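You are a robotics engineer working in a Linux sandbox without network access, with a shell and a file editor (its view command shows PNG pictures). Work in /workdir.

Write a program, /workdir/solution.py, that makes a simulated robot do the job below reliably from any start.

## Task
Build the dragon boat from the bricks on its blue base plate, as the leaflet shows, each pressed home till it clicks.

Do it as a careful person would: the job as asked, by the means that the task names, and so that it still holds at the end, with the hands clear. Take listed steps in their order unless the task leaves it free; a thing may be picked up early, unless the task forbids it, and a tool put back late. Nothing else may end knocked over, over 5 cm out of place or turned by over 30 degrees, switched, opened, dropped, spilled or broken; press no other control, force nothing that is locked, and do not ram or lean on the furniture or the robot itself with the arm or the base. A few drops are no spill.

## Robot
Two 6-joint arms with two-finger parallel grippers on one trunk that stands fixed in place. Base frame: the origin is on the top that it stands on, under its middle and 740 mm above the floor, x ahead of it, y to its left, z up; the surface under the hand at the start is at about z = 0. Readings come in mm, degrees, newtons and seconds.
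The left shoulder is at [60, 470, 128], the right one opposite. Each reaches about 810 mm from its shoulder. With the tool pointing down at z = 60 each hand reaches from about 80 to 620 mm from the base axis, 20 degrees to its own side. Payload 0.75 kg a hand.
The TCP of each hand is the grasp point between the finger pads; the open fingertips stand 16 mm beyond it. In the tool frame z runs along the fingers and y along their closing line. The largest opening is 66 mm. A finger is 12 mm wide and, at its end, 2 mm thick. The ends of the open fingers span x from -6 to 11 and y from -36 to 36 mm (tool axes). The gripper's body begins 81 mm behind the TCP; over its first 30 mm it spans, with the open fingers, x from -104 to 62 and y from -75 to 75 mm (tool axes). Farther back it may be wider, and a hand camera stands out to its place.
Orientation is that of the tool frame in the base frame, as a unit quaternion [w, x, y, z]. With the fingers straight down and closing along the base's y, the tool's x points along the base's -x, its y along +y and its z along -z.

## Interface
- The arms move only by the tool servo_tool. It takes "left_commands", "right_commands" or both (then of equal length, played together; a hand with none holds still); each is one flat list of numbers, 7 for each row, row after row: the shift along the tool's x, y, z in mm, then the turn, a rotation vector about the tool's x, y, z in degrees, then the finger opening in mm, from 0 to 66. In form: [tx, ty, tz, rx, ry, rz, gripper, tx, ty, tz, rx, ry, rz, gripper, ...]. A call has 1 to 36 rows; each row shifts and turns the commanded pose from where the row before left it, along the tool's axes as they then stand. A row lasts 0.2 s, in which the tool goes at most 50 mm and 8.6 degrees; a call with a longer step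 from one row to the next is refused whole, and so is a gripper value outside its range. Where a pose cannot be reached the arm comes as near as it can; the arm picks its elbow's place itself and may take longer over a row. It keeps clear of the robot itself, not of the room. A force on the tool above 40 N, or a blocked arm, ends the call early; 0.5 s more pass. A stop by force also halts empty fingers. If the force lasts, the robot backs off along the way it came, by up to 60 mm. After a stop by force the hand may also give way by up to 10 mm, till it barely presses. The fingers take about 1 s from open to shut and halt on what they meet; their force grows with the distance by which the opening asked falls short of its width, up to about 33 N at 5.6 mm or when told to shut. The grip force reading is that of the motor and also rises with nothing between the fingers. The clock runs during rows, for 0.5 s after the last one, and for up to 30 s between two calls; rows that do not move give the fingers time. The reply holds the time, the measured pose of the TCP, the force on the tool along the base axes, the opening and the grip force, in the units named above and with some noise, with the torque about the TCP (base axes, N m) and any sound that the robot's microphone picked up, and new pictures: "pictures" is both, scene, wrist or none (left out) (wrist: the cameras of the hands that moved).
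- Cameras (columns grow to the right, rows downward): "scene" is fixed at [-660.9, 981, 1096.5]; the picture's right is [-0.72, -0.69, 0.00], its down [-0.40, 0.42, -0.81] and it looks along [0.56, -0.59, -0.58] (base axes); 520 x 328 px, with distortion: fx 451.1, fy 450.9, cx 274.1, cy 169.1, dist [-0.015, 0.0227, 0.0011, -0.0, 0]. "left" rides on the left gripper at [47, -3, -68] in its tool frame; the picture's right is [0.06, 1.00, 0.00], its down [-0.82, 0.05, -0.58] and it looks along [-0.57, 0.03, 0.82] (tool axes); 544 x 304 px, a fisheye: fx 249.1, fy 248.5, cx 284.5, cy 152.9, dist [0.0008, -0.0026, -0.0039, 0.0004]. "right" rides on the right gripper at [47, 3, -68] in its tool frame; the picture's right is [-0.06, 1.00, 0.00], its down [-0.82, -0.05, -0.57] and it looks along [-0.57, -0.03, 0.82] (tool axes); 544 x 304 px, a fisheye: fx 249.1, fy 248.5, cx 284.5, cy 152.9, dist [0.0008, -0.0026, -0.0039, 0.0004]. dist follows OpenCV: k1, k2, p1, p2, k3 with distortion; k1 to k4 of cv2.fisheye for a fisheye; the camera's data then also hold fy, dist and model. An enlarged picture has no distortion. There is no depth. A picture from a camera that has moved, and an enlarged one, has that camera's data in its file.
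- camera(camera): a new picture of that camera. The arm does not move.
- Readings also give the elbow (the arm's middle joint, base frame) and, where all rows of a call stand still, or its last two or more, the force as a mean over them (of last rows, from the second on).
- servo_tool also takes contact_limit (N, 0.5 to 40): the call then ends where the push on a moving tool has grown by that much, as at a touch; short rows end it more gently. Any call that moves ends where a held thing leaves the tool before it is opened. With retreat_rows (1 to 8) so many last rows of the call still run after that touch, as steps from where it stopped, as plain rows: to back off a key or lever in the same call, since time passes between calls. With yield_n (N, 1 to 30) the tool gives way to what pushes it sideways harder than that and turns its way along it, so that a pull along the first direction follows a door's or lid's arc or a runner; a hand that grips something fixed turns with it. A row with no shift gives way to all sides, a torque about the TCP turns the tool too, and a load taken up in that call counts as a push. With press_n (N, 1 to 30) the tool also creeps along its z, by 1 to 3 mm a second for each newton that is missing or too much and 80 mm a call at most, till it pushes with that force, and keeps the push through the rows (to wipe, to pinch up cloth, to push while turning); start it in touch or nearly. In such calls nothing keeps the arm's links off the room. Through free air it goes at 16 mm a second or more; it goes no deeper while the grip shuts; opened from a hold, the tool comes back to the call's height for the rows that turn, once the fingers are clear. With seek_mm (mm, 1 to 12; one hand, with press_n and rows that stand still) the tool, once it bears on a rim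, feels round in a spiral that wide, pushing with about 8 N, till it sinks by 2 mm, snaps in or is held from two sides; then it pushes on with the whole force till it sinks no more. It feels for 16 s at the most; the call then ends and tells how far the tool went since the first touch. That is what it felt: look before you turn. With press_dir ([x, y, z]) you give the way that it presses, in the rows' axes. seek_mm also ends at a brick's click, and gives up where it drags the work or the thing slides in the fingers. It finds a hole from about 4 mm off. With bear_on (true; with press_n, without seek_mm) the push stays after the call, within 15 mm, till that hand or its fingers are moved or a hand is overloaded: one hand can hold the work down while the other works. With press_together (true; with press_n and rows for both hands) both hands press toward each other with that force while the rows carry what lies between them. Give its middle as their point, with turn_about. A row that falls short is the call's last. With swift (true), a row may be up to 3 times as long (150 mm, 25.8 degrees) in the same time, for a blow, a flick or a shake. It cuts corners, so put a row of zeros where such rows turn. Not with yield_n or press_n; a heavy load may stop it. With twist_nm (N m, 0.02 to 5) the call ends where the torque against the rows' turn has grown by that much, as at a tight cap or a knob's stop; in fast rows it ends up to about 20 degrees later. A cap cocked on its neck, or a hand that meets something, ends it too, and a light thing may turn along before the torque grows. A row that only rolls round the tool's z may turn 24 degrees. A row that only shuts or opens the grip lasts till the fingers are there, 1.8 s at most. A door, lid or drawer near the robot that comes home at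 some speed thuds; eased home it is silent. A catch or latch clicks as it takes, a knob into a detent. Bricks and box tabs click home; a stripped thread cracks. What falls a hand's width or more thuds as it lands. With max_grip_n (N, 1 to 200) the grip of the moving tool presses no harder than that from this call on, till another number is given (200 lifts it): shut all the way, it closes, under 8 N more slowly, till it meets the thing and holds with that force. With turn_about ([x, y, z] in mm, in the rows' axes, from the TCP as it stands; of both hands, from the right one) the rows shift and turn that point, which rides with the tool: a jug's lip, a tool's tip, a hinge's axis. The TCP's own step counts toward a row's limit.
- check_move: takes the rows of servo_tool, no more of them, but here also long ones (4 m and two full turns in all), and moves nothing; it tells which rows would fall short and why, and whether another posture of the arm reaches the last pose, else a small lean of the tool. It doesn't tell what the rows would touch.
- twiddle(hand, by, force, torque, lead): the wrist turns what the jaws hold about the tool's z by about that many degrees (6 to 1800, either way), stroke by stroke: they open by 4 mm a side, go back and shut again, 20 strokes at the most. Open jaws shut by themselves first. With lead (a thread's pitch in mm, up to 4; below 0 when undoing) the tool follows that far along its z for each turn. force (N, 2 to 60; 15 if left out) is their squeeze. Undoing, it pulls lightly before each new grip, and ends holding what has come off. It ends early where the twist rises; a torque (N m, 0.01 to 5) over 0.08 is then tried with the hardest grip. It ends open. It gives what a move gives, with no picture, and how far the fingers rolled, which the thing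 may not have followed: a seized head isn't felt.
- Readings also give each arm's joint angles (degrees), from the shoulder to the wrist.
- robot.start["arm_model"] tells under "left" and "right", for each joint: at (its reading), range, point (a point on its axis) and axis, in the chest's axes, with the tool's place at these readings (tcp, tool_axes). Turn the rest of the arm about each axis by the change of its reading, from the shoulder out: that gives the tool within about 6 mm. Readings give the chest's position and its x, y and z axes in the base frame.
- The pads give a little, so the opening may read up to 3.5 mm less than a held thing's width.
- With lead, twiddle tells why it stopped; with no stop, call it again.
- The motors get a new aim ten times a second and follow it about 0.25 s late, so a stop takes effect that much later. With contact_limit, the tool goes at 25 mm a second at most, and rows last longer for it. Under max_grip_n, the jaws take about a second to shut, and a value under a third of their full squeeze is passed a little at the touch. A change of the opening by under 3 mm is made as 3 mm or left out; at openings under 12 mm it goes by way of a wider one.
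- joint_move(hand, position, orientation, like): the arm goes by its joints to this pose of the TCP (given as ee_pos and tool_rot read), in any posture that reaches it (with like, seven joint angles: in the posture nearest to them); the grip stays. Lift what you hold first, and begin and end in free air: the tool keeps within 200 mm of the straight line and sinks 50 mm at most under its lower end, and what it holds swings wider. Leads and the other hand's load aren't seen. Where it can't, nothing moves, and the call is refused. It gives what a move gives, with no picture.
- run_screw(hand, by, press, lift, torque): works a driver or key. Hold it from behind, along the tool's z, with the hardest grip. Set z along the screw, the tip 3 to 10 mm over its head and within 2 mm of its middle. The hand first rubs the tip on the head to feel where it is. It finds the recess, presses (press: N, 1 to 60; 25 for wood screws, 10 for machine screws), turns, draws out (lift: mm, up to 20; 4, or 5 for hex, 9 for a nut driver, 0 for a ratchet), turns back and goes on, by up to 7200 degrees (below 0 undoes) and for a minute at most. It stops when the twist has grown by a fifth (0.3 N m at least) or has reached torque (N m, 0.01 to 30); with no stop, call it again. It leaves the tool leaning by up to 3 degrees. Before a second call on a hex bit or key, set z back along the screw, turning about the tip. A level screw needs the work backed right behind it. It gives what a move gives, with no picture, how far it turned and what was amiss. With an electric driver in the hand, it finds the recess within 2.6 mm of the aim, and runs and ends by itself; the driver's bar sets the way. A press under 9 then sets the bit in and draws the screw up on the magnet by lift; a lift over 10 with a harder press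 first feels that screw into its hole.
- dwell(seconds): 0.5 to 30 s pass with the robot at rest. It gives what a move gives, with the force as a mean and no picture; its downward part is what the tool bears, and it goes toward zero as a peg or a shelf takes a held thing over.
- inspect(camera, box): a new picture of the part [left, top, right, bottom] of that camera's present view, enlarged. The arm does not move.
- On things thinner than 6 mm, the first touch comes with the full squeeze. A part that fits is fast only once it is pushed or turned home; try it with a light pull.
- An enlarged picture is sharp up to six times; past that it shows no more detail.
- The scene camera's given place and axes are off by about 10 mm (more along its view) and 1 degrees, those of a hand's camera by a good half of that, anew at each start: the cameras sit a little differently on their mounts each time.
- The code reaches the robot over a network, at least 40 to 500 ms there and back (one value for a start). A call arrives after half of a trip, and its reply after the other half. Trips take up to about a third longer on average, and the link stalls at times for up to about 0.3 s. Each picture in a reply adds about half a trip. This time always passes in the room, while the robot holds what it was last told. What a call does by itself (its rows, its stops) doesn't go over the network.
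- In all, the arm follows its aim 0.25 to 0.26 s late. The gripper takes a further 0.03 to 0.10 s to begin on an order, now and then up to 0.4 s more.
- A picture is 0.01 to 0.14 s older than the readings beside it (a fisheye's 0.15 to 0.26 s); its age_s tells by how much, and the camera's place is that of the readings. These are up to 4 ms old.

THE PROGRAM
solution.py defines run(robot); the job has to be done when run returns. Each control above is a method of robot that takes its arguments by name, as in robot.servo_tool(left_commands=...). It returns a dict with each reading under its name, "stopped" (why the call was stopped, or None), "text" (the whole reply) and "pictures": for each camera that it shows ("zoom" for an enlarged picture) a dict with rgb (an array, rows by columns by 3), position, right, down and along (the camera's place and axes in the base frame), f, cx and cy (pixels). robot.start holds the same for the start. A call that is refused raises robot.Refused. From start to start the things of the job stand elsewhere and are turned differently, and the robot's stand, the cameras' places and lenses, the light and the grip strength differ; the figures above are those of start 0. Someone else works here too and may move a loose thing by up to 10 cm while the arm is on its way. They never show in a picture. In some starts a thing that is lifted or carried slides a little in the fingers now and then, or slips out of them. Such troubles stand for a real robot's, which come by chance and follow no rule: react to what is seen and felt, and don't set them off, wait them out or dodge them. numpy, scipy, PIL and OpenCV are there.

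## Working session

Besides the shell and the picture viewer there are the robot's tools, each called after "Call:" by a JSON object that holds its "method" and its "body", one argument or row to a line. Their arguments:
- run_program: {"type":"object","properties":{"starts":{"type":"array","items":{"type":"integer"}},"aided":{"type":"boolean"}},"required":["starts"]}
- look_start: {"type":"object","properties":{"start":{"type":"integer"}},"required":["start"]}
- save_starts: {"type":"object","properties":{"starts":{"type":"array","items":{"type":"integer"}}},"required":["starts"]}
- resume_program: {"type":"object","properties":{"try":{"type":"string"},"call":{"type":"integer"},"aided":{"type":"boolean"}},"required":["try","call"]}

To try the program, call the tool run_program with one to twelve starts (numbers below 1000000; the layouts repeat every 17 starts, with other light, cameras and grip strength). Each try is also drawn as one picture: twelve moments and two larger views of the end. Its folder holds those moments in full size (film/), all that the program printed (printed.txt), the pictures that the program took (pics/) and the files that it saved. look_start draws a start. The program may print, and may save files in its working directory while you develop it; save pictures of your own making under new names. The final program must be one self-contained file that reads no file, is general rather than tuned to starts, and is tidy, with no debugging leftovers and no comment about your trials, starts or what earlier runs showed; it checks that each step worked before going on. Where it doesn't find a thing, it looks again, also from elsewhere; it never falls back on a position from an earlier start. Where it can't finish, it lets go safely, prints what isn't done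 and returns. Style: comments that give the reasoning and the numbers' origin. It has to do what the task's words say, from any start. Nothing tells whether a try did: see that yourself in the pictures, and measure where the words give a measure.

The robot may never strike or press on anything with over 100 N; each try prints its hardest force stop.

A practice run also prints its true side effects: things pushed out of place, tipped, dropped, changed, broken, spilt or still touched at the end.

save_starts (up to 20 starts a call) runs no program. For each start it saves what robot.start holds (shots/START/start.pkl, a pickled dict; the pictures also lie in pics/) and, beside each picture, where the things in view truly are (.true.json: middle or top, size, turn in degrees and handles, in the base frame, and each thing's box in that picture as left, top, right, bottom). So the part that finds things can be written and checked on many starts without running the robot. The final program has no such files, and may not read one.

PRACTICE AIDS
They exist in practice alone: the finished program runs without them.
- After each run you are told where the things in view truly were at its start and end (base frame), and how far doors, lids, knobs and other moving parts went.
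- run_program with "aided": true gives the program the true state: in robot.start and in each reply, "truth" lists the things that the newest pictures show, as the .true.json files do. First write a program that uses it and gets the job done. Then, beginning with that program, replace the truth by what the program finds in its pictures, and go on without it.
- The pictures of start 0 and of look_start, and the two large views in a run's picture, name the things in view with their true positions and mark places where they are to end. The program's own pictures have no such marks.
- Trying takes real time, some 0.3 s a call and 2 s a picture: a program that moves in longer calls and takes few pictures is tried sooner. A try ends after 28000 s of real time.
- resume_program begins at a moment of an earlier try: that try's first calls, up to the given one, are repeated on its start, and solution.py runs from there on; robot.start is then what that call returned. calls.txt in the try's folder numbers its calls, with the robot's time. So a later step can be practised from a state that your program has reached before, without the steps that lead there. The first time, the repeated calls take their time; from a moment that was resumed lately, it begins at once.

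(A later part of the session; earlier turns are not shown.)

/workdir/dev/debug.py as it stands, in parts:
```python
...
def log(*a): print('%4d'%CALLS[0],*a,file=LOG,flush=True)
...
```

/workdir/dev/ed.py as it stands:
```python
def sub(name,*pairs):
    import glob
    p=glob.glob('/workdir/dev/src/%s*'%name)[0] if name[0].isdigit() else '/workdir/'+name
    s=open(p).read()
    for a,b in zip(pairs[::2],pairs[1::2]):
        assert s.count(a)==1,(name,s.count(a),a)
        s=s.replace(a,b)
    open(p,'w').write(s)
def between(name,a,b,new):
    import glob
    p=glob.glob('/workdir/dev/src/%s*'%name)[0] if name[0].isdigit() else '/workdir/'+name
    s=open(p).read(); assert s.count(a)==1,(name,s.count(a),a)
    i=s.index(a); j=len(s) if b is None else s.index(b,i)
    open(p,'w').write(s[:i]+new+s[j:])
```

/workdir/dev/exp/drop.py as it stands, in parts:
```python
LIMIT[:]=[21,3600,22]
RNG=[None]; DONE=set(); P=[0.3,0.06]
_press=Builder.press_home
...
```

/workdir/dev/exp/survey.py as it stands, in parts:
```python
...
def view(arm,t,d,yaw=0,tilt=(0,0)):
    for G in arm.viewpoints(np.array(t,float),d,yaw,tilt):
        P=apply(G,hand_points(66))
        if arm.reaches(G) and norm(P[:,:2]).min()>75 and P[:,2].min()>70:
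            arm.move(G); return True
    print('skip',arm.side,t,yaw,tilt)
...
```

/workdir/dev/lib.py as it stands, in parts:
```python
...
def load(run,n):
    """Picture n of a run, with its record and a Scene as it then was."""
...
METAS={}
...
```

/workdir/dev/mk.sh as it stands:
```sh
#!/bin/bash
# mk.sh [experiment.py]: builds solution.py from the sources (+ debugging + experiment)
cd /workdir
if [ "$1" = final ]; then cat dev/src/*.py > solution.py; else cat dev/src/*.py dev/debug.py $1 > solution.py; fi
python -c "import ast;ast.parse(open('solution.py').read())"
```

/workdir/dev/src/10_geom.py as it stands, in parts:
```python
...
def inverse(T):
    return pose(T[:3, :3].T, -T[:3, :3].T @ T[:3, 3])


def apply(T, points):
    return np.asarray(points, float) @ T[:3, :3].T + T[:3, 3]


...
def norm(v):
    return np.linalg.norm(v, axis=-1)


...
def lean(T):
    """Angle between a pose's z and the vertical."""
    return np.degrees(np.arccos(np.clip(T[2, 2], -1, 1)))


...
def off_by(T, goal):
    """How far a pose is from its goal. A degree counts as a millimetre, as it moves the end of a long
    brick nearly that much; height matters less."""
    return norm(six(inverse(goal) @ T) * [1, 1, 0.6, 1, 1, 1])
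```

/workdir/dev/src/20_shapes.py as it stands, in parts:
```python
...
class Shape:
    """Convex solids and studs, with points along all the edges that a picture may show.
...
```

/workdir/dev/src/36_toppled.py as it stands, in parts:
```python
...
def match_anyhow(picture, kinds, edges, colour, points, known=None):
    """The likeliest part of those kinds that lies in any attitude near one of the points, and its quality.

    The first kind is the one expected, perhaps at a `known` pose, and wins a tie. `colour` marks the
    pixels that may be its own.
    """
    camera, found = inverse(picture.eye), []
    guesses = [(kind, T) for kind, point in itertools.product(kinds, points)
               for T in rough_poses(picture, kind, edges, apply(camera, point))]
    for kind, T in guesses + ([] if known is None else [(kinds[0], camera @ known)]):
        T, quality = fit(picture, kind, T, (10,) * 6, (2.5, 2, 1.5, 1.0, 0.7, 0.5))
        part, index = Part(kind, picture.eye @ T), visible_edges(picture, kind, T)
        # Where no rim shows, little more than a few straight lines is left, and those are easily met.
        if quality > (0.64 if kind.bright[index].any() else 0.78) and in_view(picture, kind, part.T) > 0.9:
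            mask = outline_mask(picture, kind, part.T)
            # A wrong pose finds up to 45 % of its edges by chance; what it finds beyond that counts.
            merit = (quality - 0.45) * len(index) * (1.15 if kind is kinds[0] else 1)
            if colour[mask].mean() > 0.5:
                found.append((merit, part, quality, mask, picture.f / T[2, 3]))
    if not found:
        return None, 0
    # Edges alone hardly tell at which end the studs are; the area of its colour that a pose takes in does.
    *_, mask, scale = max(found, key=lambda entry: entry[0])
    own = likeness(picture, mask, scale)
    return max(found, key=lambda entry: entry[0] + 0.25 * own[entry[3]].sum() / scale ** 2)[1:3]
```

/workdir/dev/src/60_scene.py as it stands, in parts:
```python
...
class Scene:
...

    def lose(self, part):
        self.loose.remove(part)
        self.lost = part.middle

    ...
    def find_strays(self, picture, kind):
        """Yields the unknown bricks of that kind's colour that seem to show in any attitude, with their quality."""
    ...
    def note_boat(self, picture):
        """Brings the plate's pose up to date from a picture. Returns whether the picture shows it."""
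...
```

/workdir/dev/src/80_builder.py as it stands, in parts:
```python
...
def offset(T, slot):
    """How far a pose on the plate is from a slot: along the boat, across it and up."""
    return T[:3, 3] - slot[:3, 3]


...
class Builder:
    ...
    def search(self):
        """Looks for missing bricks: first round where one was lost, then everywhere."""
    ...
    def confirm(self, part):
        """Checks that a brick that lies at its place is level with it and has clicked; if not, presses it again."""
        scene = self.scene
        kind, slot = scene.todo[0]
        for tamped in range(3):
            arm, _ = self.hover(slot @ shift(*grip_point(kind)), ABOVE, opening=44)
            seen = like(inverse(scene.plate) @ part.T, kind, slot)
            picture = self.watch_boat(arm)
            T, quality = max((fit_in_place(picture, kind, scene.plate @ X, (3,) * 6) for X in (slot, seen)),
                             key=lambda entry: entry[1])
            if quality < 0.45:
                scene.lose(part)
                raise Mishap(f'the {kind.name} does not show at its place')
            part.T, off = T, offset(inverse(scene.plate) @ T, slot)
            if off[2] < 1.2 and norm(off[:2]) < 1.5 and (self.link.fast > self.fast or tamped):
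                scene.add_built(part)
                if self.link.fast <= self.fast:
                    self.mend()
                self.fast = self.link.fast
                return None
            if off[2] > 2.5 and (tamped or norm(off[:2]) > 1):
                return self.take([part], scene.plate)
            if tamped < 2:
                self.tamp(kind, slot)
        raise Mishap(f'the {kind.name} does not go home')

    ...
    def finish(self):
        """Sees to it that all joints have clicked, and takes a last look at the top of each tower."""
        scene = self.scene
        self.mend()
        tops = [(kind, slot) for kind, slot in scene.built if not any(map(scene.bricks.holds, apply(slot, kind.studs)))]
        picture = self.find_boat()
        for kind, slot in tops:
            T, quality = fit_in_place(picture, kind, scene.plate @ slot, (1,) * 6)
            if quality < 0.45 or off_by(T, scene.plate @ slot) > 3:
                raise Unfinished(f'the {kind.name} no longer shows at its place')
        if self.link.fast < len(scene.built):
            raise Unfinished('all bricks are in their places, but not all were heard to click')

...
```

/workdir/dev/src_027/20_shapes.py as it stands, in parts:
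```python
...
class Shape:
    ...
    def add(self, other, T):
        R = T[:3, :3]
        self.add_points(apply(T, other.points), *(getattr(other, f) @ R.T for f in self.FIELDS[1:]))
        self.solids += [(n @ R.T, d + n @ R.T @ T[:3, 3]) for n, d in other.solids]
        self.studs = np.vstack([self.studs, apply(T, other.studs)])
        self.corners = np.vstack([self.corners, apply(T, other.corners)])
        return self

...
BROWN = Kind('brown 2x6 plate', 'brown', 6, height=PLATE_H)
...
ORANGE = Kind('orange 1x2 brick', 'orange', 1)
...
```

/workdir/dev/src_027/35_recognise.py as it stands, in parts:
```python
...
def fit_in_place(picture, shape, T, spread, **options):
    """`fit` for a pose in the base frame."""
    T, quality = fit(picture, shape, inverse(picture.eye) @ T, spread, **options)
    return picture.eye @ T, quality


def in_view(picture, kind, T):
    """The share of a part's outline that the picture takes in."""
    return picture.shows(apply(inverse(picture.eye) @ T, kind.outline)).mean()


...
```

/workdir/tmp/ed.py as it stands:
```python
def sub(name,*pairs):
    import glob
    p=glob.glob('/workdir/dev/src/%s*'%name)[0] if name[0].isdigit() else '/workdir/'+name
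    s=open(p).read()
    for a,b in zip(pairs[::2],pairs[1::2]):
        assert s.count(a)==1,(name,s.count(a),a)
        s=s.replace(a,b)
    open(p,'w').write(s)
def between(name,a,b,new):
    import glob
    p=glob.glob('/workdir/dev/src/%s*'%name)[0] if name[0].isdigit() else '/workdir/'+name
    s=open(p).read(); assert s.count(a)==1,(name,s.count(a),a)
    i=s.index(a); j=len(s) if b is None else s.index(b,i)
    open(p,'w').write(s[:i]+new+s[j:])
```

View /workdir/tmp/a.png

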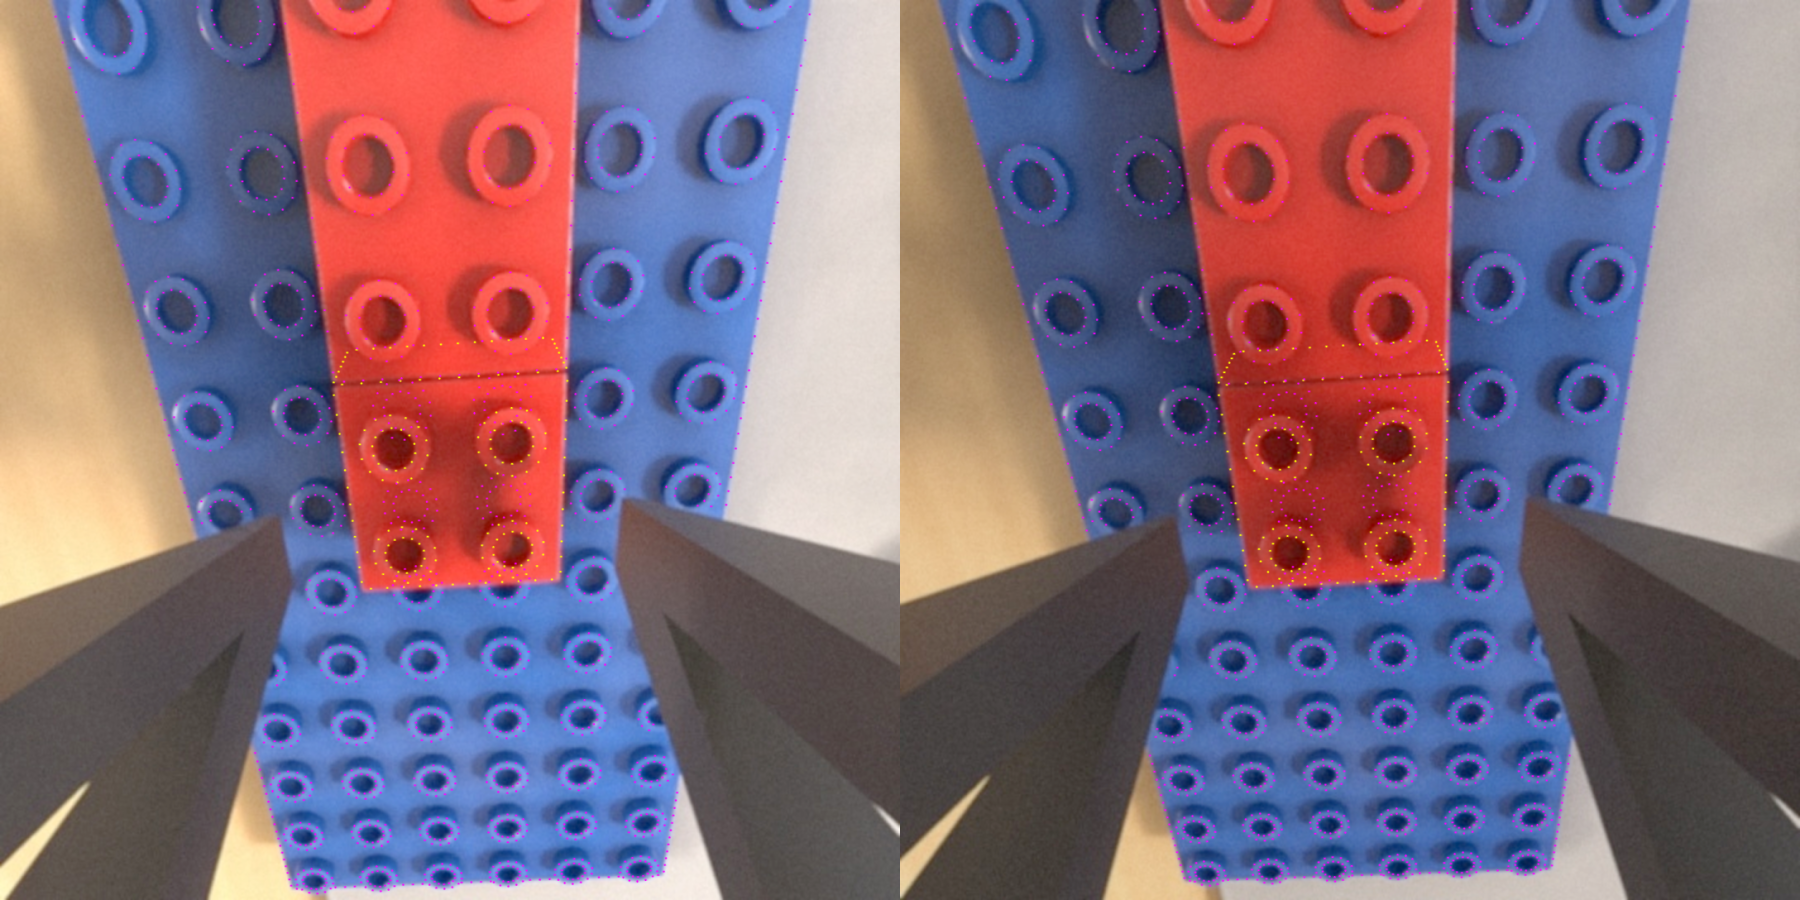

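```bash
cd /workdir; cat > tmp/e.py <<'E'
exec(open('/workdir/dev/ed.py').read())
sub('60','''    def lose(self, part):''','''    def fit_on_boat(self, picture, kind, T):
        """Fits a brick about a pose on the plate, by the edges that the bricks round it leave in view."""
        shape = copy.copy(kind)
        shape.solids = kind.solids + Shape().add(self.bricks, inverse(T)).solids
        T, quality = fit_in_place(picture, shape, self.plate @ T, (2,) * 6)
        return inverse(self.plate) @ T, quality

    def lose(self, part):''')
sub('80','''            T, quality = max((fit_in_place(picture, kind, scene.plate @ X, (3,) * 6) for X in (slot, seen)),
                             key=lambda entry: entry[1])
''','''            T, quality = max((scene.fit_on_boat(picture, kind, X) for X in (slot, seen)), key=lambda entry: entry[1])
''','''            part.T, off = T, offset(inverse(scene.plate) @ T, slot)
            if off[2] < 1.2 and norm(off[:2]) < 1.5 and (self.link.fast > self.fast or tamped):
''','''            part.T, off = scene.plate @ T, offset(T, slot)
            # The picture tells the height to a millimetre at worst; a brick that has only caught is 3 mm high.
            if norm(off[:2]) < 2 and (off[2] < 2 if self.link.fast > self.fast else off[2] < 1.2 and tamped):
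''','''            T, quality = fit_in_place(picture, kind, scene.plate @ slot, (1,) * 6)
            if quality < 0.45 or off_by(T, scene.plate @ slot) > 3:
''','''            T, quality = scene.fit_on_boat(picture, kind, slot)
            if quality < 0.45 or off_by(T, slot) > 4:
''')
E
python tmp/e.py; cat > tmp/u5.py <<'E'
exec(open('/workdir/dev/lib.py').read())
import re
for run in ('027_start33','024_start21','024_start45','024_start46'):
    L=open('runs/%s/log.txt'%run).read(); out=[]
    for n in [int(x) for x in re.findall(r'^ *(\d+) +BUILT',L,re.M)]+([316,347] if run=='027_start33' else []):
        p,m,sc=load(run,n); sc.note_boat(p); kind,slot=sc.todo[0]
        T,q=sc.fit_on_boat(p,kind,slot); o=offset(T,slot); out.append('%.1f/%.1f/%.2f'%(norm(o[:2]),o[2],q))
    print(run,*out)
    if run[:3]=='024':
        n=max(METAS[run]); p,m,sc=load(run,n); sc.note_boat(p)
        tops = [(kind, slot) for kind, slot in sc.built if not any(map(sc.bricks.holds, apply(slot, kind.studs)))]
        print('  final',n,[(k.name,'%.1f %.2f'%(off_by((r:=sc.fit_on_boat(p,k,s))[0],s),r[1])) for k,s in tops])
E
python tmp/u5.py; cat tmp/t9.py
```

```text
027_start33 0.3/0.3/0.93 0.2/0.3/0.91 0.4/0.3/0.89 0.2/0.4/0.93 0.7/0.9/0.89 0.5/0.4/0.88 0.1/0.1/0.93 0.1/0.0/0.94 0.1/0.4/0.92 0.1/0.3/0.86 0.1/0.7/0.88 0.0/-0.3/0.85 0.5/0.2/0.85 0.9/1.4/0.86
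024_start21 0.2/0.0/0.93 0.3/0.3/0.89 0.1/0.2/0.96 0.0/0.1/0.93 0.1/0.2/0.94 0.5/0.4/0.89 0.0/0.0/0.94 0.0/0.0/0.95 0.1/-0.1/0.93 0.0/0.6/0.89 0.0/0.4/0.87 0.1/-0.1/0.89 0.1/1.0/0.91 0.1/0.2/0.94 0.1/0.1/0.91 0.1/0.3/0.91 0.2/-0.4/0.91 0.1/-0.5/0.88 0.3/0.3/0.82 0.5/0.9/0.92
  final 853 [('beige round brick', '0.6 0.91'), ('beige round brick', '0.5 0.88'), ('orange 1x2 brick', '2.4 0.94'), ('orange 1x2 brick', '1.0 0.98')]
024_start45 0.2/0.3/0.93 0.3/0.3/0.94 0.2/0.3/0.96 0.0/0.1/0.90 0.1/0.1/0.91 0.2/0.2/0.91 0.0/-0.1/0.97 0.0/-0.1/0.94 0.2/-0.2/0.91 0.1/0.1/0.86 0.0/0.1/0.91 0.1/-0.2/0.91 0.1/0.6/0.96 0.1/-0.1/0.91 0.1/0.2/0.93 0.3/-0.3/0.92 0.3/0.4/0.85 0.2/-0.3/0.92 0.3/-0.2/0.88 0.3/0.6/0.90
  final 829 [('beige round brick', '0.5 0.90'), ('beige round brick', '0.8 0.94'), ('orange 1x2 brick', '0.8 0.97'), ('orange 1x2 brick', '0.9 0.91')]
024_start46 0.3/0.3/0.93 0.3/0.1/0.88 0.2/0.1/0.92 0.4/0.3/0.91 0.2/0.2/0.90 0.4/0.4/0.88 0.0/-0.1/0.93 0.1/-0.2/0.95 0.1/0.0/0.92 0.0/0.4/0.90 0.1/0.2/0.89 0.2/-0.3/0.88 0.2/-0.4/0.87 0.3/0.3/0.90 0.2/-0.1/0.81 0.3/0.4/0.94 0.1/0.0/0.92 0.1/-0.4/0.90 0.3/0.4/0.87 0.5/0.5/0.90
  final 808 [('beige round brick', '0.3 0.88'), ('beige round brick', '0.4 0.91'), ('orange 1x2 brick', '0.7 0.95'), ('orange 1x2 brick', '1.1 0.84')]
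# regression: every first CLOSE picture of a take, and the surveys, of run 024
exec(open('/workdir/dev/lib.py').read())
import re
for run in sys.argv[1:]:
    L=open('/workdir/runs/%s/log.txt'%run).read().split('\n'); load(run,5); ns=sorted(METAS[run])
    for l in L:
        m=re.match(r' *(\d+) take (\w+) (.*?) \[(.*?)\]',l)
        if not m: continue
        n=min(k for k in ns if k>int(m[1])); p,me,sc=load(run,n); pos=np.array(m[4].split(),float)
        part=min(sc.loose,key=lambda q:norm(q.T[:3,3]-pos))
        t=time.time(); r=sc.find_again(p,part); t=time.time()-t
        if not r or r.kind is not part.kind or off_by(like(r.T,r.kind,part.T),part.T)>12 or t>0.6: print(run,n,part.kind.name,'->',r and (r.kind.name,round(off_by(like(r.T,r.kind,part.T),part.T))),'%.1f s'%t)
```

```bash
cd /workdir; (python tmp/t9.py 024_start41 024_start30 & python tmp/t9.py 024_start42 024_start35; wait) 2>&1 | cut -c1-150; cat > tmp/u6.py <<'E'
exec(open('/workdir/dev/lib.py').read())
import os,re
run='024_start41'; L=open('runs/%s/log.txt'%run).read(); n1=int(re.search(r'(\d+) survey',L)[1]); n0=int(re.search(r'(\d+) calibrated',L)[1])
_,_,sc=load(run,max(k for k in pickle.load(open('runs/%s/meta.pkl'%run,'rb')) if k<=n1))
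sc.loose=[q for q in sc.loose if lean(q.T)<20]
for n in sorted(METAS[run]):
    if n0<n<=n1:
        p,m,_=load(run,n); t=time.time(); print(n,[(f.middle,f.T[:3,2],round(q,2)) for f,q in sc.find_strays(p,ORANGE)],'%.1f'%(time.time()-t))
E
python tmp/u6.py
```

```text
024_start41 91 orange 1x2 brick -> ('orange 1x2 brick', 2) 1.8 s
024_start41 98 orange 1x2 brick -> ('orange 1x2 brick', 180) 2.2 s
024_start41 105 orange 1x2 brick -> ('orange 1x2 brick', 3) 0.9 s
024_start41 724 green 2x2 brick -> None 1.8 s
024_start41 796 orange 1x2 brick -> ('orange 1x2 brick', 180) 1.0 s
024_start41 803 orange 1x2 brick -> ('orange 1x2 brick', 4) 1.0 s
024_start41 810 orange 1x2 brick -> ('orange 1x2 brick', 180) 1.0 s
024_start30 529 beige round brick -> None 0.6 s
58 [] 1.3
60 [] 0.3
62 [] 3.2
64 [] 3.2
67 [] 3.4
69 [] 2.7
72 [] 0.3
74 [] 0.8
77 [] 2.5
79 [] 2.7
82 [] 2.2
84 [] 3.0
87 [(array([ 145.45, -284.93,    8.77]), array([-0.99,  0.13, -0.02]), 0.78)] 3.7
```

```bash
cd /workdir; cat > tmp/e.py <<'E'
exec(open('/workdir/dev/ed.py').read())
sub('36','''        # Where no rim shows, little more than a few straight lines is left, and those are easily met.
        if quality > (0.64 if kind.bright[index].any() else 0.78) and in_view(picture, kind, part.T) > 0.9:
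''','''        # Seen edge-on, a thin plate is hardly more than two straight lines, and those are easily met.
        edge_on = kind is BROWN and not kind.bright[index].any()
        if quality > (0.78 if edge_on else 0.63) and in_view(picture, kind, part.T) > 0.9:
''')
E
python tmp/e.py; sed -i 's/P=\[0.3,0.06\]/P=[0.13,0.02]/; s/LIMIT\[:\]=\[21,3600,22\]/LIMIT[:]=[21,3300,16]/' dev/exp/drop.py; dev/mk.sh dev/exp/drop.py
```

```text
(no output)
```

Call:
{"method": "run_program", "body": {
  "starts": [58,75,20,22,31,42,46,19,33,35]
}}

```text
start 58: the program ran to its end; ended at 2491 s after 1135 calls; force stops 0; side effects: none; picture: runs/028_start58/film.png
truly, at the start (base frame, mm): blue base plate middle [221.0, -2.0, 14.0], turned 90.0 degrees; red two-by-four brick middle [314.0, 196.0, 21.0], turned 88.0 degrees; red two-by-two brick middle [310.0, -222.0, 21.0], turned 41.0 degrees; red two-by-four brick middle [157.0, 183.0, 20.0], turned 174.0 degrees; yellow two-by-four brick middle [386.0, -182.0, 21.0], turned 35.0 degrees; yellow two-by-four brick middle [347.0, 47.0, 21.0], turned -13.0 degrees; yellow two-by-four brick middle [317.0, -303.0, 21.0], turned 129.0 degrees; brown two-by-six building plate middle [179.0, -205.0, 14.0], turned 126.0 degrees; brown two-by-six building plate middle [374.0, -89.0, 14.0], turned 90.0 degrees; white two-by-two brick middle [248.0, 206.0, 21.0], turned 30.0 degrees; white two-by-two brick middle [441.0, 185.0, 21.0], turned 72.0 degrees; green two-by-two brick middle [459.0, 132.0, 21.0], turned 78.0 degrees; green two-by-two brick middle [197.0, 240.0, 21.0], turned 2.0 degrees; beige round brick middle [371.0, 151.0, 21.0], turned 91.0 degrees; beige round brick middle [442.0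, -9.0, 21.0], turned 92.0 degrees; green two-by-two sloped brick middle [374.0, 347.0, 21.0], turned -138.0 degrees
truly, at the end (base frame, mm): blue base plate middle [221.0, -5.0, 14.0], turned 90.0 degrees; red two-by-four brick middle [221.0, 43.0, 27.0], turned -90.0 degrees; red two-by-two brick middle [221.0, -5.0, 27.0], turned 0.0 degrees; red two-by-four brick middle [221.0, -53.0, 27.0], turned 90.0 degrees; yellow two-by-four brick middle [221.0, 59.0, 46.0], turned 90.0 degrees; yellow two-by-four brick middle [220.0, -69.0, 46.0], turned 90.0 degrees; yellow two-by-four brick middle [221.0, -5.0, 46.0], turned -90.0 degrees; brown two-by-six building plate middle [221.0, 27.0, 59.0], turned 0.0 degrees; brown two-by-six building plate middle [221.0, -21.0, 59.0], turned 0.0 degrees; white two-by-two brick middle [221.0, 27.0, 72.0], turned 180.0 degrees; white two-by-two brick middle [221.0, -21.0, 72.0], turned 180.0 degrees; green two-by-two brick middle [220.0, -85.0, 85.0], turned 90.0 degrees; green two-by-two brick middle [221.0, 75.0, 66.0], turned 180.0 degrees; beige round brick middle [221.0, 27.0, 91.0], turned -90.0 degrees; beige round brick middle [221.0, -21.0, 91.0], turned 90.0 degrees; green two-by-two sloped brick middle [221.0, 75.0, 85.0], turned -90.0 degrees
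Trying again: dropped on purpose.
Trying again: dropped on purpose.
Trying again: the yellow 2x4 brick is not where it was seen.
Trying again: the yellow 2x4 brick looks otherwise from close by.
Trying again: dropped on purpose.
The dragon boat is built.

start 75: the program ran to its end; ended at 2341 s after 1059 calls; force stops 0; side effects: none; picture: runs/028_start75/film.png
truly, at the start (base frame, mm): blue base plate middle [221.0, -2.0, 14.0], turned 90.0 degrees; red two-by-four brick middle [314.0, 196.0, 21.0], turned 88.0 degrees; red two-by-two brick middle [310.0, -222.0, 21.0], turned 41.0 degrees; red two-by-four brick middle [157.0, 183.0, 20.0], turned 174.0 degrees; yellow two-by-four brick middle [386.0, -182.0, 21.0], turned 35.0 degrees; yellow two-by-four brick middle [347.0, 47.0, 21.0], turned -13.0 degrees; yellow two-by-four brick middle [317.0, -303.0, 21.0], turned 129.0 degrees; brown two-by-six building plate middle [179.0, -205.0, 14.0], turned 126.0 degrees; brown two-by-six building plate middle [374.0, -89.0, 14.0], turned 90.0 degrees; white two-by-two brick middle [248.0, 206.0, 21.0], turned 30.0 degrees; white two-by-two brick middle [441.0, 185.0, 21.0], turned 72.0 degrees; green two-by-two brick middle [459.0, 132.0, 21.0], turned 78.0 degrees; green two-by-two brick middle [197.0, 240.0, 21.0], turned 2.0 degrees; beige round brick middle [371.0, 151.0, 21.0], turned 91.0 degrees; beige round brick middle [442.0, -9.0, 21.0], turned 92.0 degrees; green two-by-two sloped brick middle [374.0, 347.0, 21.0], turned -138.0 degrees
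truly, at the end (base frame, mm): blue base plate middle [281.0, 23.0, 14.0], turned 88.0 degrees; red two-by-four brick middle [282.0, 71.0, 27.0], turned -92.0 degrees; red two-by-two brick middle [281.0, 23.0, 27.0], turned -92.0 degrees; red two-by-four brick middle [280.0, -25.0, 27.0], turned -92.0 degrees; yellow two-by-four brick middle [281.0, 23.0, 46.0], turned 88.0 degrees; yellow two-by-four brick middle [283.0, 87.0, 46.0], turned 89.0 degrees; yellow two-by-four brick middle [280.0, -41.0, 46.0], turned -91.0 degrees; brown two-by-six building plate middle [282.0, 55.0, 59.0], turned -2.0 degrees; brown two-by-six building plate middle [281.0, 7.0, 59.0], turned -1.0 degrees; white two-by-two brick middle [282.0, 55.0, 72.0], turned 179.0 degrees; white two-by-two brick middle [281.0, 7.0, 72.0], turned 89.0 degrees; green two-by-two brick middle [279.0, -57.0, 85.0], turned -91.0 degrees; green two-by-two brick middle [283.0, 103.0, 66.0], turned -1.0 degrees; beige round brick middle [282.0, 55.0, 91.0], turned -1.0 degrees; beige round brick middle [281.0, 7.0, 91.0], turned 89.0 degrees; green two-by-two sloped brick middle [283.0, 103.0, 85.0], turned -91.0 degrees
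Trying again: dropped on purpose.
Trying again: dropped on purpose.
Trying again: the boat is not where it was seen.
Trying again: dropped on purpose.
Trying again: the green 2x3 slope is not where it was seen.
Trying again: dropped on purpose.
Trying again: the boat is not where it was seen.
The dragon boat is built.

start 20: the program ran to its end; ended at 5047 s after 2307 calls; force stops 0; side effects: none; picture: runs/028_start20/film.png
truly, at the start (base frame, mm): blue base plate middle [205.0, -5.0, 14.0], turned 91.0 degrees; red two-by-four brick middle [391.0, 193.0, 21.0], turned -4.0 degrees; red two-by-two brick middle [335.0, -214.0, 21.0], turned 170.0 degrees; red two-by-four brick middle [299.0, 362.0, 21.0], turned -35.0 degrees; yellow two-by-four brick middle [425.0, -146.0, 21.0], turned 33.0 degrees; yellow two-by-four brick middle [353.0, 76.0, 21.0], turned -90.0 degrees; yellow two-by-four brick middle [207.0, -174.0, 21.0], turned -78.0 degrees; brown two-by-six building plate middle [175.0, -300.0, 14.0], turned 109.0 degrees; brown two-by-six building plate middle [359.0, -90.0, 14.0], turned 91.0 degrees; white two-by-two brick middle [182.0, 156.0, 21.0], turned 39.0 degrees; white two-by-two brick middle [419.0, 78.0, 21.0], turned 91.0 degrees; green two-by-two brick middle [299.0, 43.0, 21.0], turned 92.0 degrees; green two-by-two brick middle [391.0, 262.0, 21.0], turned 105.0 degrees; beige round brick middle [346.0, -8.0, 21.0], turned 24.0 degrees; beige round brick middle [405.0, 131.0, 21.0], turned -73.0 degrees; green two-by-two sloped brick middle [238.0, 229.0, 21.0], turned 161.0 degrees
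truly, at the end (base frame, mm): blue base plate middle [200.0, -5.0, 14.0], turned 90.0 degrees; red two-by-four brick middle [201.0, -53.0, 27.0], turned 90.0 degrees; red two-by-two brick middle [200.0, -5.0, 27.0], turned 0.0 degrees; red two-by-four brick middle [200.0, 43.0, 27.0], turned 90.0 degrees; yellow two-by-four brick middle [201.0, -69.0, 46.0], turned 90.0 degrees; yellow two-by-four brick middle [200.0, 59.0, 46.0], turned 90.0 degrees; yellow two-by-four brick middle [200.0, -5.0, 46.0], turned 90.0 degrees; brown two-by-six building plate middle [200.0, 27.0, 59.0], turned 1.0 degrees; brown two-by-six building plate middle [202.0, -21.0, 63.0], turned 0.0 degrees; white two-by-two brick middle [200.0, 27.0, 72.0], turned -179.0 degrees; white two-by-two brick middle [205.0, -21.0, 75.0], turned -90.0 degrees; green two-by-two brick middle [201.0, -85.0, 85.0], turned -179.0 degrees; green two-by-two brick middle [200.0, 75.0, 66.0], turned 1.0 degrees; beige round brick middle [210.0, -21.0, 94.0], turned 91.0 degrees; beige round brick middle [200.0, 27.0, 91.0], turned 91.0 degrees; green two-by-two sloped brick middle [200.0, 75.0, 85.0], turned -89.0 degrees
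Trying again: the brown 2x6 plate is not where it was seen.
Trying again: dropped on purpose.
Trying again: dropped on purpose.
Trying again: the green 2x2 brick is not where it was seen.
Trying again: the green 2x2 brick is not where it was seen.
Trying again: the boat is not where it was seen.
Trying again: the fingers do not get down to the orange 1x2 brick.
Trying again: the fingers do not get down to the orange 1x2 brick.
Trying again: the fingers do not get down to the orange 1x2 brick.
Trying again: the boat is not where it was seen.
Trying again: the boat is not where it was seen.
Trying again: the boat is not where it was seen.
Trying again: the boat is not where it was seen.
Trying again: the boat is not where it was seen.
Trying again: the boat is not where it was seen.
Trying again: the boat is not where it was seen.
Trying again: the boat is not where it was seen.
Trying again: the boat is not where it was seen.
Trying again: the boat is not where it was seen.
Trying again: the boat is not where it was seen.
Trying again: the boat is not where it was seen.
Trying again: the boat is not where it was seen.
Trying again: the boat is not where it was seen.
Trying again: the boat is not where it was seen.
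Trying again: the boat is not where it was seen.
Trying again: the boat is not where it was seen.
Trying again: the boat is not where it was seen.
Trying again: the boat is not where it was seen.
Trying again: the boat is not where it was seen.
Trying again: the boat is not where it was seen.
Trying again: the boat is not where it was seen.
Trying again: the boat is not where it was seen.
Trying again: the boat is not where it was seen.
Trying again: the boat is not where it was seen.
Trying again: the boat is not where it was seen.
Trying again: the boat is not where it was seen.
Not finished: too many tries have come to nothing.

start 22: the program ran to its end; ended at 1733 s after 860 calls; force stops 0; side effects: none; picture: runs/028_start22/film.png
truly, at the start (base frame, mm): blue base plate middle [211.0, 8.0, 14.0], turned 89.0 degrees; red two-by-four brick middle [297.0, 224.0, 21.0], turned -162.0 degrees; red two-by-two brick middle [298.0, -118.0, 21.0], turned 60.0 degrees; red two-by-four brick middle [203.0, 184.0, 21.0], turned -90.0 degrees; yellow two-by-four brick middle [299.0, -214.0, 21.0], turned 85.0 degrees; yellow two-by-four brick middle [309.0, -58.0, 21.0], turned 163.0 degrees; yellow two-by-four brick middle [362.0, -263.0, 21.0], turned -88.0 degrees; brown two-by-six building plate middle [193.0, -204.0, 14.0], turned -25.0 degrees; brown two-by-six building plate middle [426.0, -89.0, 14.0], turned 52.0 degrees; white two-by-two brick middle [268.0, 324.0, 21.0], turned 62.0 degrees; white two-by-two brick middle [421.0, 136.0, 21.0], turned -177.0 degrees; green two-by-two brick middle [342.0, 34.0, 21.0], turned -87.0 degrees; green two-by-two brick middle [357.0, 285.0, 21.0], turned -15.0 degrees; beige round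 brick middle [445.0, 195.0, 21.0], turned -133.0 degrees; beige round brick middle [418.0, -1.0, 21.0], turned -74.0 degrees; green two-by-two sloped brick middle [447.0, 315.0, 21.0], turned -100.0 degrees
truly, at the end (base frame, mm): blue base plate middle [210.0, 6.0, 14.0], turned 90.0 degrees; red two-by-four brick middle [210.0, -42.0, 27.0], turned -90.0 degrees; red two-by-two brick middle [210.0, 6.0, 27.0], turned -90.0 degrees; red two-by-four brick middle [211.0, 54.0, 27.0], turned 90.0 degrees; yellow two-by-four brick middle [210.0, 6.0, 46.0], turned -90.0 degrees; yellow two-by-four brick middle [211.0, 70.0, 46.0], turned -90.0 degrees; yellow two-by-four brick middle [210.0, -58.0, 46.0], turned -90.0 degrees; brown two-by-six building plate middle [211.0, 38.0, 59.0], turned 180.0 degrees; brown two-by-six building plate middle [210.0, -10.0, 59.0], turned 180.0 degrees; white two-by-two brick middle [211.0, 38.0, 72.0], turned 180.0 degrees; white two-by-two brick middle [210.0, -10.0, 72.0], turned 0.0 degrees; green two-by-two brick middle [210.0, -73.0, 85.0], turned 180.0 degrees; green two-by-two brick middle [211.0, 86.0, 66.0], turned 90.0 degrees; beige round brick middle [211.0, 38.0, 91.0], turned 90.0 degrees; beige round brick middle [210.0, -10.0, 91.0], turned 90.0 degrees; green two-by-two sloped brick middle [211.0, 86.0, 85.0], turned -90.0 degrees
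Trying again: dropped on purpose.
Trying again: the beige round brick is not where it was seen.
The dragon boat is built.

start 31: the program ran to its end; ended at 1848 s after 806 calls; force stops 0; side effects: none; picture: runs/028_start31/film.png
truly, at the start (base frame, mm): blue base plate middle [221.0, -2.0, 14.0], turned 90.0 degrees; red two-by-four brick middle [445.0, 46.0, 21.0], turned -129.0 degrees; red two-by-two brick middle [311.0, -151.0, 21.0], turned 92.0 degrees; red two-by-four brick middle [145.0, 203.0, 17.0], turned -82.0 degrees; yellow two-by-four brick middle [315.0, -221.0, 21.0], turned 87.0 degrees; yellow two-by-four brick middle [297.0, 164.0, 21.0], turned 128.0 degrees; yellow two-by-four brick middle [244.0, -309.0, 21.0], turned -166.0 degrees; brown two-by-six building plate middle [162.0, -186.0, 14.0], turned 159.0 degrees; brown two-by-six building plate middle [374.0, -89.0, 14.0], turned 90.0 degrees; white two-by-two brick middle [444.0, 275.0, 21.0], turned -157.0 degrees; white two-by-two brick middle [374.0, 212.0, 21.0], turned 89.0 degrees; green two-by-two brick middle [426.0, 155.0, 21.0], turned -157.0 degrees; green two-by-two brick middle [367.0, 347.0, 21.0], turned -11.0 degrees; beige round brick middle [441.0, -49.0, 21.0], turned -98.0 degrees; beige round brick middle [417.0, -178.0, 21.0], turned 52.0 degrees; green two-by-two sloped brick middle [222.0, 252.0, 21.0], turned -77.0 degrees
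truly, at the end (base frame, mm): blue base plate middle [220.0, -4.0, 14.0], turned 90.0 degrees; red two-by-four brick middle [219.0, 44.0, 27.0], turned 90.0 degrees; red two-by-two brick middle [220.0, -4.0, 27.0], turned -90.0 degrees; red two-by-four brick middle [220.0, -52.0, 27.0], turned 90.0 degrees; yellow two-by-four brick middle [220.0, -68.0, 46.0], turned 90.0 degrees; yellow two-by-four brick middle [219.0, 60.0, 46.0], turned -90.0 degrees; yellow two-by-four brick middle [220.0, -4.0, 46.0], turned 90.0 degrees; brown two-by-six building plate middle [219.0, 28.0, 59.0], turned 0.0 degrees; brown two-by-six building plate middle [220.0, -20.0, 59.0], turned 0.0 degrees; white two-by-two brick middle [220.0, -20.0, 72.0], turned 0.0 degrees; white two-by-two brick middle [219.0, 28.0, 72.0], turned 0.0 degrees; green two-by-two brick middle [220.0, -84.0, 85.0], turned -180.0 degrees; green two-by-two brick middle [219.0, 76.0, 66.0], turned 90.0 degrees; beige round brick middle [220.0, -20.0, 91.0], turned 90.0 degrees; beige round brick middle [219.0, 28.0, 91.0], turned 90.0 degrees; green two-by-two sloped brick middle [219.0, 76.0, 85.0], turned -90.0 degrees
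Trying again: the yellow 2x4 brick is not where it was seen.
Trying again: the boat is not where it was seen.
Trying again: the boat is not where it was seen.
The dragon boat is built.

start 42: the program ran to its end; ended at 2295 s after 1128 calls; force stops 0; side effects: none; picture: runs/028_start42/film.png
truly, at the start (base frame, mm): blue base plate middle [186.0, 27.0, 14.0], turned 117.0 degrees; red two-by-four brick middle [371.0, 151.0, 21.0], turned 92.0 degrees; red two-by-two brick middle [338.0, -150.0, 21.0], turned -79.0 degrees; red two-by-four brick middle [222.0, 185.0, 21.0], turned 7.0 degrees; yellow two-by-four brick middle [428.0, -155.0, 21.0], turned 173.0 degrees; yellow two-by-four brick middle [433.0, -54.0, 21.0], turned 144.0 degrees; yellow two-by-four brick middle [406.0, -227.0, 21.0], turned -11.0 degrees; brown two-by-six building plate middle [190.0, -140.0, 14.0], turned -15.0 degrees; brown two-by-six building plate middle [367.0, -71.0, 14.0], turned 90.0 degrees; white two-by-two brick middle [179.0, 354.0, 21.0], turned -168.0 degrees; white two-by-two brick middle [361.0, 74.0, 21.0], turned -170.0 degrees; green two-by-two brick middle [318.0, -21.0, 21.0], turned 4.0 degrees; green two-by-two brick middle [240.0, 317.0, 21.0], turned 170.0 degrees; beige round brick middle [440.0, 135.0, 21.0], turned -55.0 degrees; beige round brick middle [366.0, 21.0, 21.0], turned 91.0 degrees; green two-by-two sloped brick middle [326.0, 347.0, 21.0], turned -160.0 degrees
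truly, at the end (base frame, mm): blue base plate middle [195.0, 2.0, 14.0], turned 91.0 degrees; red two-by-four brick middle [196.0, -46.0, 27.0], turned -89.0 degrees; red two-by-two brick middle [195.0, 2.0, 27.0], turned 1.0 degrees; red two-by-four brick middle [195.0, 50.0, 27.0], turned -90.0 degrees; yellow two-by-four brick middle [196.0, -62.0, 46.0], turned -89.0 degrees; yellow two-by-four brick middle [195.0, 66.0, 46.0], turned 91.0 degrees; yellow two-by-four brick middle [195.0, 2.0, 46.0], turned 91.0 degrees; brown two-by-six building plate middle [195.0, 34.0, 59.0], turned -179.0 degrees; brown two-by-six building plate middle [195.0, -14.0, 59.0], turned -179.0 degrees; white two-by-two brick middle [195.0, 34.0, 72.0], turned 1.0 degrees; white two-by-two brick middle [195.0, -14.0, 72.0], turned 1.0 degrees; green two-by-two brick middle [196.0, -78.0, 66.0], turned 1.0 degrees; green two-by-two brick middle [194.0, 82.0, 66.0], turned -89.0 degrees; beige round brick middle [195.0, 35.0, 91.0], turned 91.0 degrees; beige round brick middle [196.0, -13.0, 91.0], turned 91.0 degrees; green two-by-two sloped brick middle [194.0, 82.0, 85.0], turned -89.0 degrees
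Trying again: the boat is not where it was seen.
Trying again: the green 2x2 brick is not where it was seen.
Trying again: dropped on purpose.
Trying again: dropped on purpose.
Trying again: the fingers do not get down to the green 2x2 brick.
Trying again: the fingers do not get down to the green 2x2 brick.
The dragon boat is built.

start 46: the program ran to its end; ended at 2205 s after 978 calls; force stops 0; side effects: none; picture: runs/028_start46/film.png
truly, at the start (base frame, mm): blue base plate middle [204.0, 7.0, 14.0], turned 88.0 degrees; red two-by-four brick middle [426.0, 140.0, 21.0], turned -133.0 degrees; red two-by-two brick middle [421.0, -30.0, 21.0], turned -99.0 degrees; red two-by-four brick middle [236.0, 164.0, 21.0], turned 92.0 degrees; yellow two-by-four brick middle [319.0, -185.0, 21.0], turned 92.0 degrees; yellow two-by-four brick middle [421.0, 27.0, 21.0], turned -165.0 degrees; yellow two-by-four brick middle [245.0, -196.0, 21.0], turned -174.0 degrees; brown two-by-six building plate middle [160.0, -238.0, 14.0], turned 60.0 degrees; brown two-by-six building plate middle [354.0, -86.0, 14.0], turned 88.0 degrees; white two-by-two brick middle [325.0, 319.0, 21.0], turned 170.0 degrees; white two-by-two brick middle [364.0, 216.0, 21.0], turned 87.0 degrees; green two-by-two brick middle [300.0, 50.0, 21.0], turned 89.0 degrees; green two-by-two brick middle [183.0, 188.0, 21.0], turned 134.0 degrees; beige round brick middle [306.0, 177.0, 21.0], turned 112.0 degrees; beige round brick middle [438.0, -103.0, 21.0], turned 60.0 degrees; green two-by-two sloped brick middle [433.0, 267.0, 21.0], turned 153.0 degrees
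truly, at the end (base frame, mm): blue base plate middle [188.0, -3.0, 14.0], turned 91.0 degrees; red two-by-four brick middle [189.0, -51.0, 27.0], turned 91.0 degrees; red two-by-two brick middle [188.0, -3.0, 27.0], turned 91.0 degrees; red two-by-four brick middle [187.0, 45.0, 27.0], turned -89.0 degrees; yellow two-by-four brick middle [190.0, -67.0, 46.0], turned -89.0 degrees; yellow two-by-four brick middle [187.0, 61.0, 46.0], turned 91.0 degrees; yellow two-by-four brick middle [188.0, -3.0, 46.0], turned 91.0 degrees; brown two-by-six building plate middle [189.0, -19.0, 59.0], turned -179.0 degrees; brown two-by-six building plate middle [188.0, 29.0, 59.0], turned 1.0 degrees; white two-by-two brick middle [188.0, 29.0, 72.0], turned -89.0 degrees; white two-by-two brick middle [189.0, -19.0, 72.0], turned 1.0 degrees; green two-by-two brick middle [190.0, -83.0, 85.0], turned -89.0 degrees; green two-by-two brick middle [187.0, 77.0, 66.0], turned -89.0 degrees; beige round brick middle [188.0, 29.0, 91.0], turned -89.0 degrees; beige round brick middle [189.0, -19.0, 91.0], turned 91.0 degrees; green two-by-two sloped brick middle [187.0, 77.0, 85.0], turned -89.0 degrees
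Trying again: the boat is not where it was seen.
Trying again: dropped on purpose.
Trying again: the green 2x2 brick is not where it was seen.
Trying again: dropped on purpose.
Trying again: dropped on purpose.
The dragon boat is built.

start 19: the program ran to its end; ended at 2624 s after 1078 calls; force stops 0; side effects: none; picture: runs/028_start19/film.png
truly, at the start (base frame, mm): blue base plate middle [221.0, -2.0, 14.0], turned 90.0 degrees; red two-by-four brick middle [314.0, 196.0, 21.0], turned 88.0 degrees; red two-by-two brick middle [455.0, -130.0, 21.0], turned 70.0 degrees; red two-by-four brick middle [349.0, 338.0, 21.0], turned -10.0 degrees; yellow two-by-four brick middle [315.0, -221.0, 21.0], turned 87.0 degrees; yellow two-by-four brick middle [383.0, -115.0, 21.0], turned -80.0 degrees; yellow two-by-four brick middle [266.0, -308.0, 21.0], turned 2.0 degrees; brown two-by-six building plate middle [169.0, -202.0, 14.0], turned 43.0 degrees; brown two-by-six building plate middle [424.0, -45.0, 14.0], turned 180.0 degrees; white two-by-two brick middle [355.0, 267.0, 21.0], turned -89.0 degrees; white two-by-two brick middle [460.0, 12.0, 21.0], turned -165.0 degrees; green two-by-two brick middle [424.0, 75.0, 21.0], turned 103.0 degrees; green two-by-two brick middle [170.0, 218.0, 21.0], turned -164.0 degrees; beige round brick middle [371.0, 151.0, 21.0], turned 91.0 degrees; beige round brick middle [423.0, 145.0, 21.0], turned -33.0 degrees; green two-by-two sloped brick middle [165.0, 279.0, 21.0], turned 67.0 degrees
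truly, at the end (base frame, mm): blue base plate middle [210.0, -1.0, 14.0], turned 89.0 degrees; red two-by-four brick middle [209.0, -49.0, 27.0], turned -91.0 degrees; red two-by-two brick middle [210.0, -1.0, 27.0], turned 89.0 degrees; red two-by-four brick middle [210.0, 47.0, 27.0], turned 89.0 degrees; yellow two-by-four brick middle [209.0, -65.0, 46.0], turned -91.0 degrees; yellow two-by-four brick middle [211.0, 63.0, 46.0], turned 89.0 degrees; yellow two-by-four brick middle [210.0, -1.0, 46.0], turned 89.0 degrees; brown two-by-six building plate middle [210.0, 31.0, 59.0], turned -1.0 degrees; brown two-by-six building plate middle [209.0, -17.0, 59.0], turned 179.0 degrees; white two-by-two brick middle [210.0, 31.0, 72.0], turned -1.0 degrees; white two-by-two brick middle [209.0, -17.0, 72.0], turned -91.0 degrees; green two-by-two brick middle [424.0, 75.0, 21.0], turned 103.0 degrees; green two-by-two brick middle [211.0, 78.0, 66.0], turned -1.0 degrees; beige round brick middle [210.0, 31.0, 91.0], turned -91.0 degrees; beige round brick middle [486.0, 42.0, 24.0], turned -179.0 degrees; green two-by-two sloped brick middle [211.0, 78.0, 85.0], turned -91.0 degrees
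Trying again: dropped on purpose.
Trying again: dropped on purpose.
Trying again: the beige round brick is not where it was seen.
Trying again: the beige round brick is not where it was seen.
Trying again: the beige round brick is not where it was seen.
Trying again: the beige round brick is not where it was seen.
Trying again: the beige round brick is not where it was seen.
Not finished: no beige round brick is to be found.
Still to be put on: beige round brick, green 2x2 brick, orange 1x2 brick, red 2x3 brick, green 2x3 slope, orange 1x2 brick.

start 33: the program ran to its end; ended at 3137 s after 1273 calls; force stops 1, the hardest at 47 N; side effects: none; picture: runs/028_start33/film.png
truly, at the start (base frame, mm): blue base plate middle [159.0, -115.0, 14.0], turned -98.0 degrees; red two-by-four brick middle [340.0, 128.0, 21.0], turned -173.0 degrees; red two-by-two brick middle [422.0, -27.0, 21.0], turned -73.0 degrees; red two-by-four brick middle [222.0, 116.0, 21.0], turned 62.0 degrees; yellow two-by-four brick middle [438.0, -164.0, 21.0], turned 56.0 degrees; yellow two-by-four brick middle [371.0, 26.0, 21.0], turned -91.0 degrees; yellow two-by-four brick middle [378.0, -326.0, 21.0], turned -173.0 degrees; brown two-by-six building plate middle [172.0, -309.0, 14.0], turned 34.0 degrees; brown two-by-six building plate middle [374.0, -139.0, 14.0], turned 90.0 degrees; white two-by-two brick middle [223.0, 308.0, 21.0], turned -48.0 degrees; white two-by-two brick middle [410.0, 158.0, 21.0], turned 119.0 degrees; green two-by-two brick middle [316.0, -5.0, 21.0], turned 91.0 degrees; green two-by-two brick middle [151.0, 213.0, 18.0], turned 120.0 degrees; beige round brick middle [319.0, -70.0, 21.0], turned 38.0 degrees; beige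 round brick middle [427.0, 93.0, 21.0], turned 23.0 degrees; green two-by-two sloped brick middle [152.0, 136.0, 18.0], turned 118.0 degrees
truly, at the end (base frame, mm): blue base plate middle [206.0, -46.0, 14.0], turned -89.0 degrees; red two-by-four brick middle [207.0, -94.0, 27.0], turned 91.0 degrees; red two-by-two brick middle [206.0, -46.0, 27.0], turned -180.0 degrees; red two-by-four brick middle [206.0, 2.0, 27.0], turned 90.0 degrees; yellow two-by-four brick middle [207.0, -110.0, 46.0], turned 91.0 degrees; yellow two-by-four brick middle [205.0, 18.0, 46.0], turned -90.0 degrees; yellow two-by-four brick middle [206.0, -46.0, 46.0], turned 91.0 degrees; brown two-by-six building plate middle [206.0, -14.0, 59.0], turned 1.0 degrees; brown two-by-six building plate middle [206.0, -62.0, 59.0], turned -179.0 degrees; white two-by-two brick middle [206.0, -14.0, 72.0], turned -89.0 degrees; white two-by-two brick middle [206.0, -62.0, 72.0], turned -89.0 degrees; green two-by-two brick middle [205.0, 34.0, 66.0], turned 90.0 degrees; green two-by-two brick middle [207.0, -126.0, 85.0], turned -90.0 degrees; beige round brick middle [206.0, -14.0, 91.0], turned -89.0 degrees; beige round brick middle [206.0, -62.0, 91.0], turned -89.0 degrees; green two-by-two sloped brick middle [205.0, 34.0, 85.0], turned -90.0 degrees
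Trying again: the red 2x4 brick is not where it was seen.
Trying again: the red 2x4 brick is not where it was seen.
Trying again: stopped in row 29 (right hand): the force on the tool passed its limit at 47 N (the readings are from after the stop); the commanded pose is now the measured one.
Trying again: stopped in row 19 (right hand): the arm was blocked; the commanded pose is now the measured one.
Trying again: dropped on purpose.
Trying again: the green 2x2 slope looks otherwise from close by.
Trying again: the green 2x2 slope looks otherwise from close by.
Trying again: the green 2x2 slope looks otherwise from close by.
Trying again: the green 2x2 slope looks otherwise from close by.
Trying again: the green 2x2 slope looks otherwise from close by.
The dragon boat is built.

start 35: the program ran to its end; ended at 2161 s after 1006 calls; force stops 0; side effects: none; picture: runs/028_start35/film.png
truly, at the start (base frame, mm): blue base plate middle [157.0, 25.0, 14.0], turned 103.0 degrees; red two-by-four brick middle [288.0, 222.0, 21.0], turned 110.0 degrees; red two-by-two brick middle [394.0, -89.0, 21.0], turned -158.0 degrees; red two-by-four brick middle [190.0, 346.0, 21.0], turned -156.0 degrees; yellow two-by-four brick middle [317.0, -162.0, 21.0], turned -87.0 degrees; yellow two-by-four brick middle [371.0, 76.0, 21.0], turned -91.0 degrees; yellow two-by-four brick middle [209.0, -153.0, 21.0], turned -96.0 degrees; brown two-by-six building plate middle [150.0, -214.0, 11.0], turned -80.0 degrees; brown two-by-six building plate middle [451.0, -30.0, 14.0], turned 87.0 degrees; white two-by-two brick middle [147.0, 205.0, 17.0], turned -143.0 degrees; white two-by-two brick middle [348.0, 209.0, 21.0], turned -50.0 degrees; green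 two-by-two brick middle [434.0, 181.0, 21.0], turned 99.0 degrees; green two-by-two brick middle [307.0, 322.0, 21.0], turned 5.0 degrees; beige round brick middle [371.0, 151.0, 21.0], turned 91.0 degrees; beige round brick middle [442.0, 79.0, 21.0], turned -155.0 degrees; green two-by-two sloped brick middle [356.0, 320.0, 21.0], turned -83.0 degrees
truly, at the end (base frame, mm): blue base plate middle [201.0, 1.0, 14.0], turned 90.0 degrees; red two-by-four brick middle [201.0, -47.0, 27.0], turned -90.0 degrees; red two-by-two brick middle [201.0, 1.0, 27.0], turned 90.0 degrees; red two-by-four brick middle [201.0, 49.0, 27.0], turned -90.0 degrees; yellow two-by-four brick middle [201.0, -63.0, 46.0], turned 90.0 degrees; yellow two-by-four brick middle [201.0, 65.0, 46.0], turned 90.0 degrees; yellow two-by-four brick middle [201.0, 1.0, 46.0], turned 90.0 degrees; brown two-by-six building plate middle [201.0, 33.0, 59.0], turned -180.0 degrees; brown two-by-six building plate middle [201.0, -15.0, 59.0], turned 0.0 degrees; white two-by-two brick middle [201.0, -15.0, 72.0], turned 0.0 degrees; white two-by-two brick middle [201.0, 33.0, 72.0], turned 90.0 degrees; green two-by-two brick middle [201.0, -78.0, 85.0], turned 90.0 degrees; green two-by-two brick middle [200.0, 81.0, 66.0], turned -90.0 degrees; beige round brick middle [201.0, 33.0, 91.0], turned -90.0 degrees; beige round brick middle [201.0, -15.0, 91.0], turned 0.0 degrees; green two-by-two sloped brick middle [200.0, 81.0, 85.0], turned -90.0 degrees
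Trying again: the boat is not where it was seen.
Trying again: the boat is not where it was seen.
Trying again: the boat is not where it was seen.
Trying again: dropped on purpose.
Trying again: dropped on purpose.
Trying again: the green 2x3 slope is not where it was seen.
Trying again: dropped on purpose.
The dragon boat is built.
```

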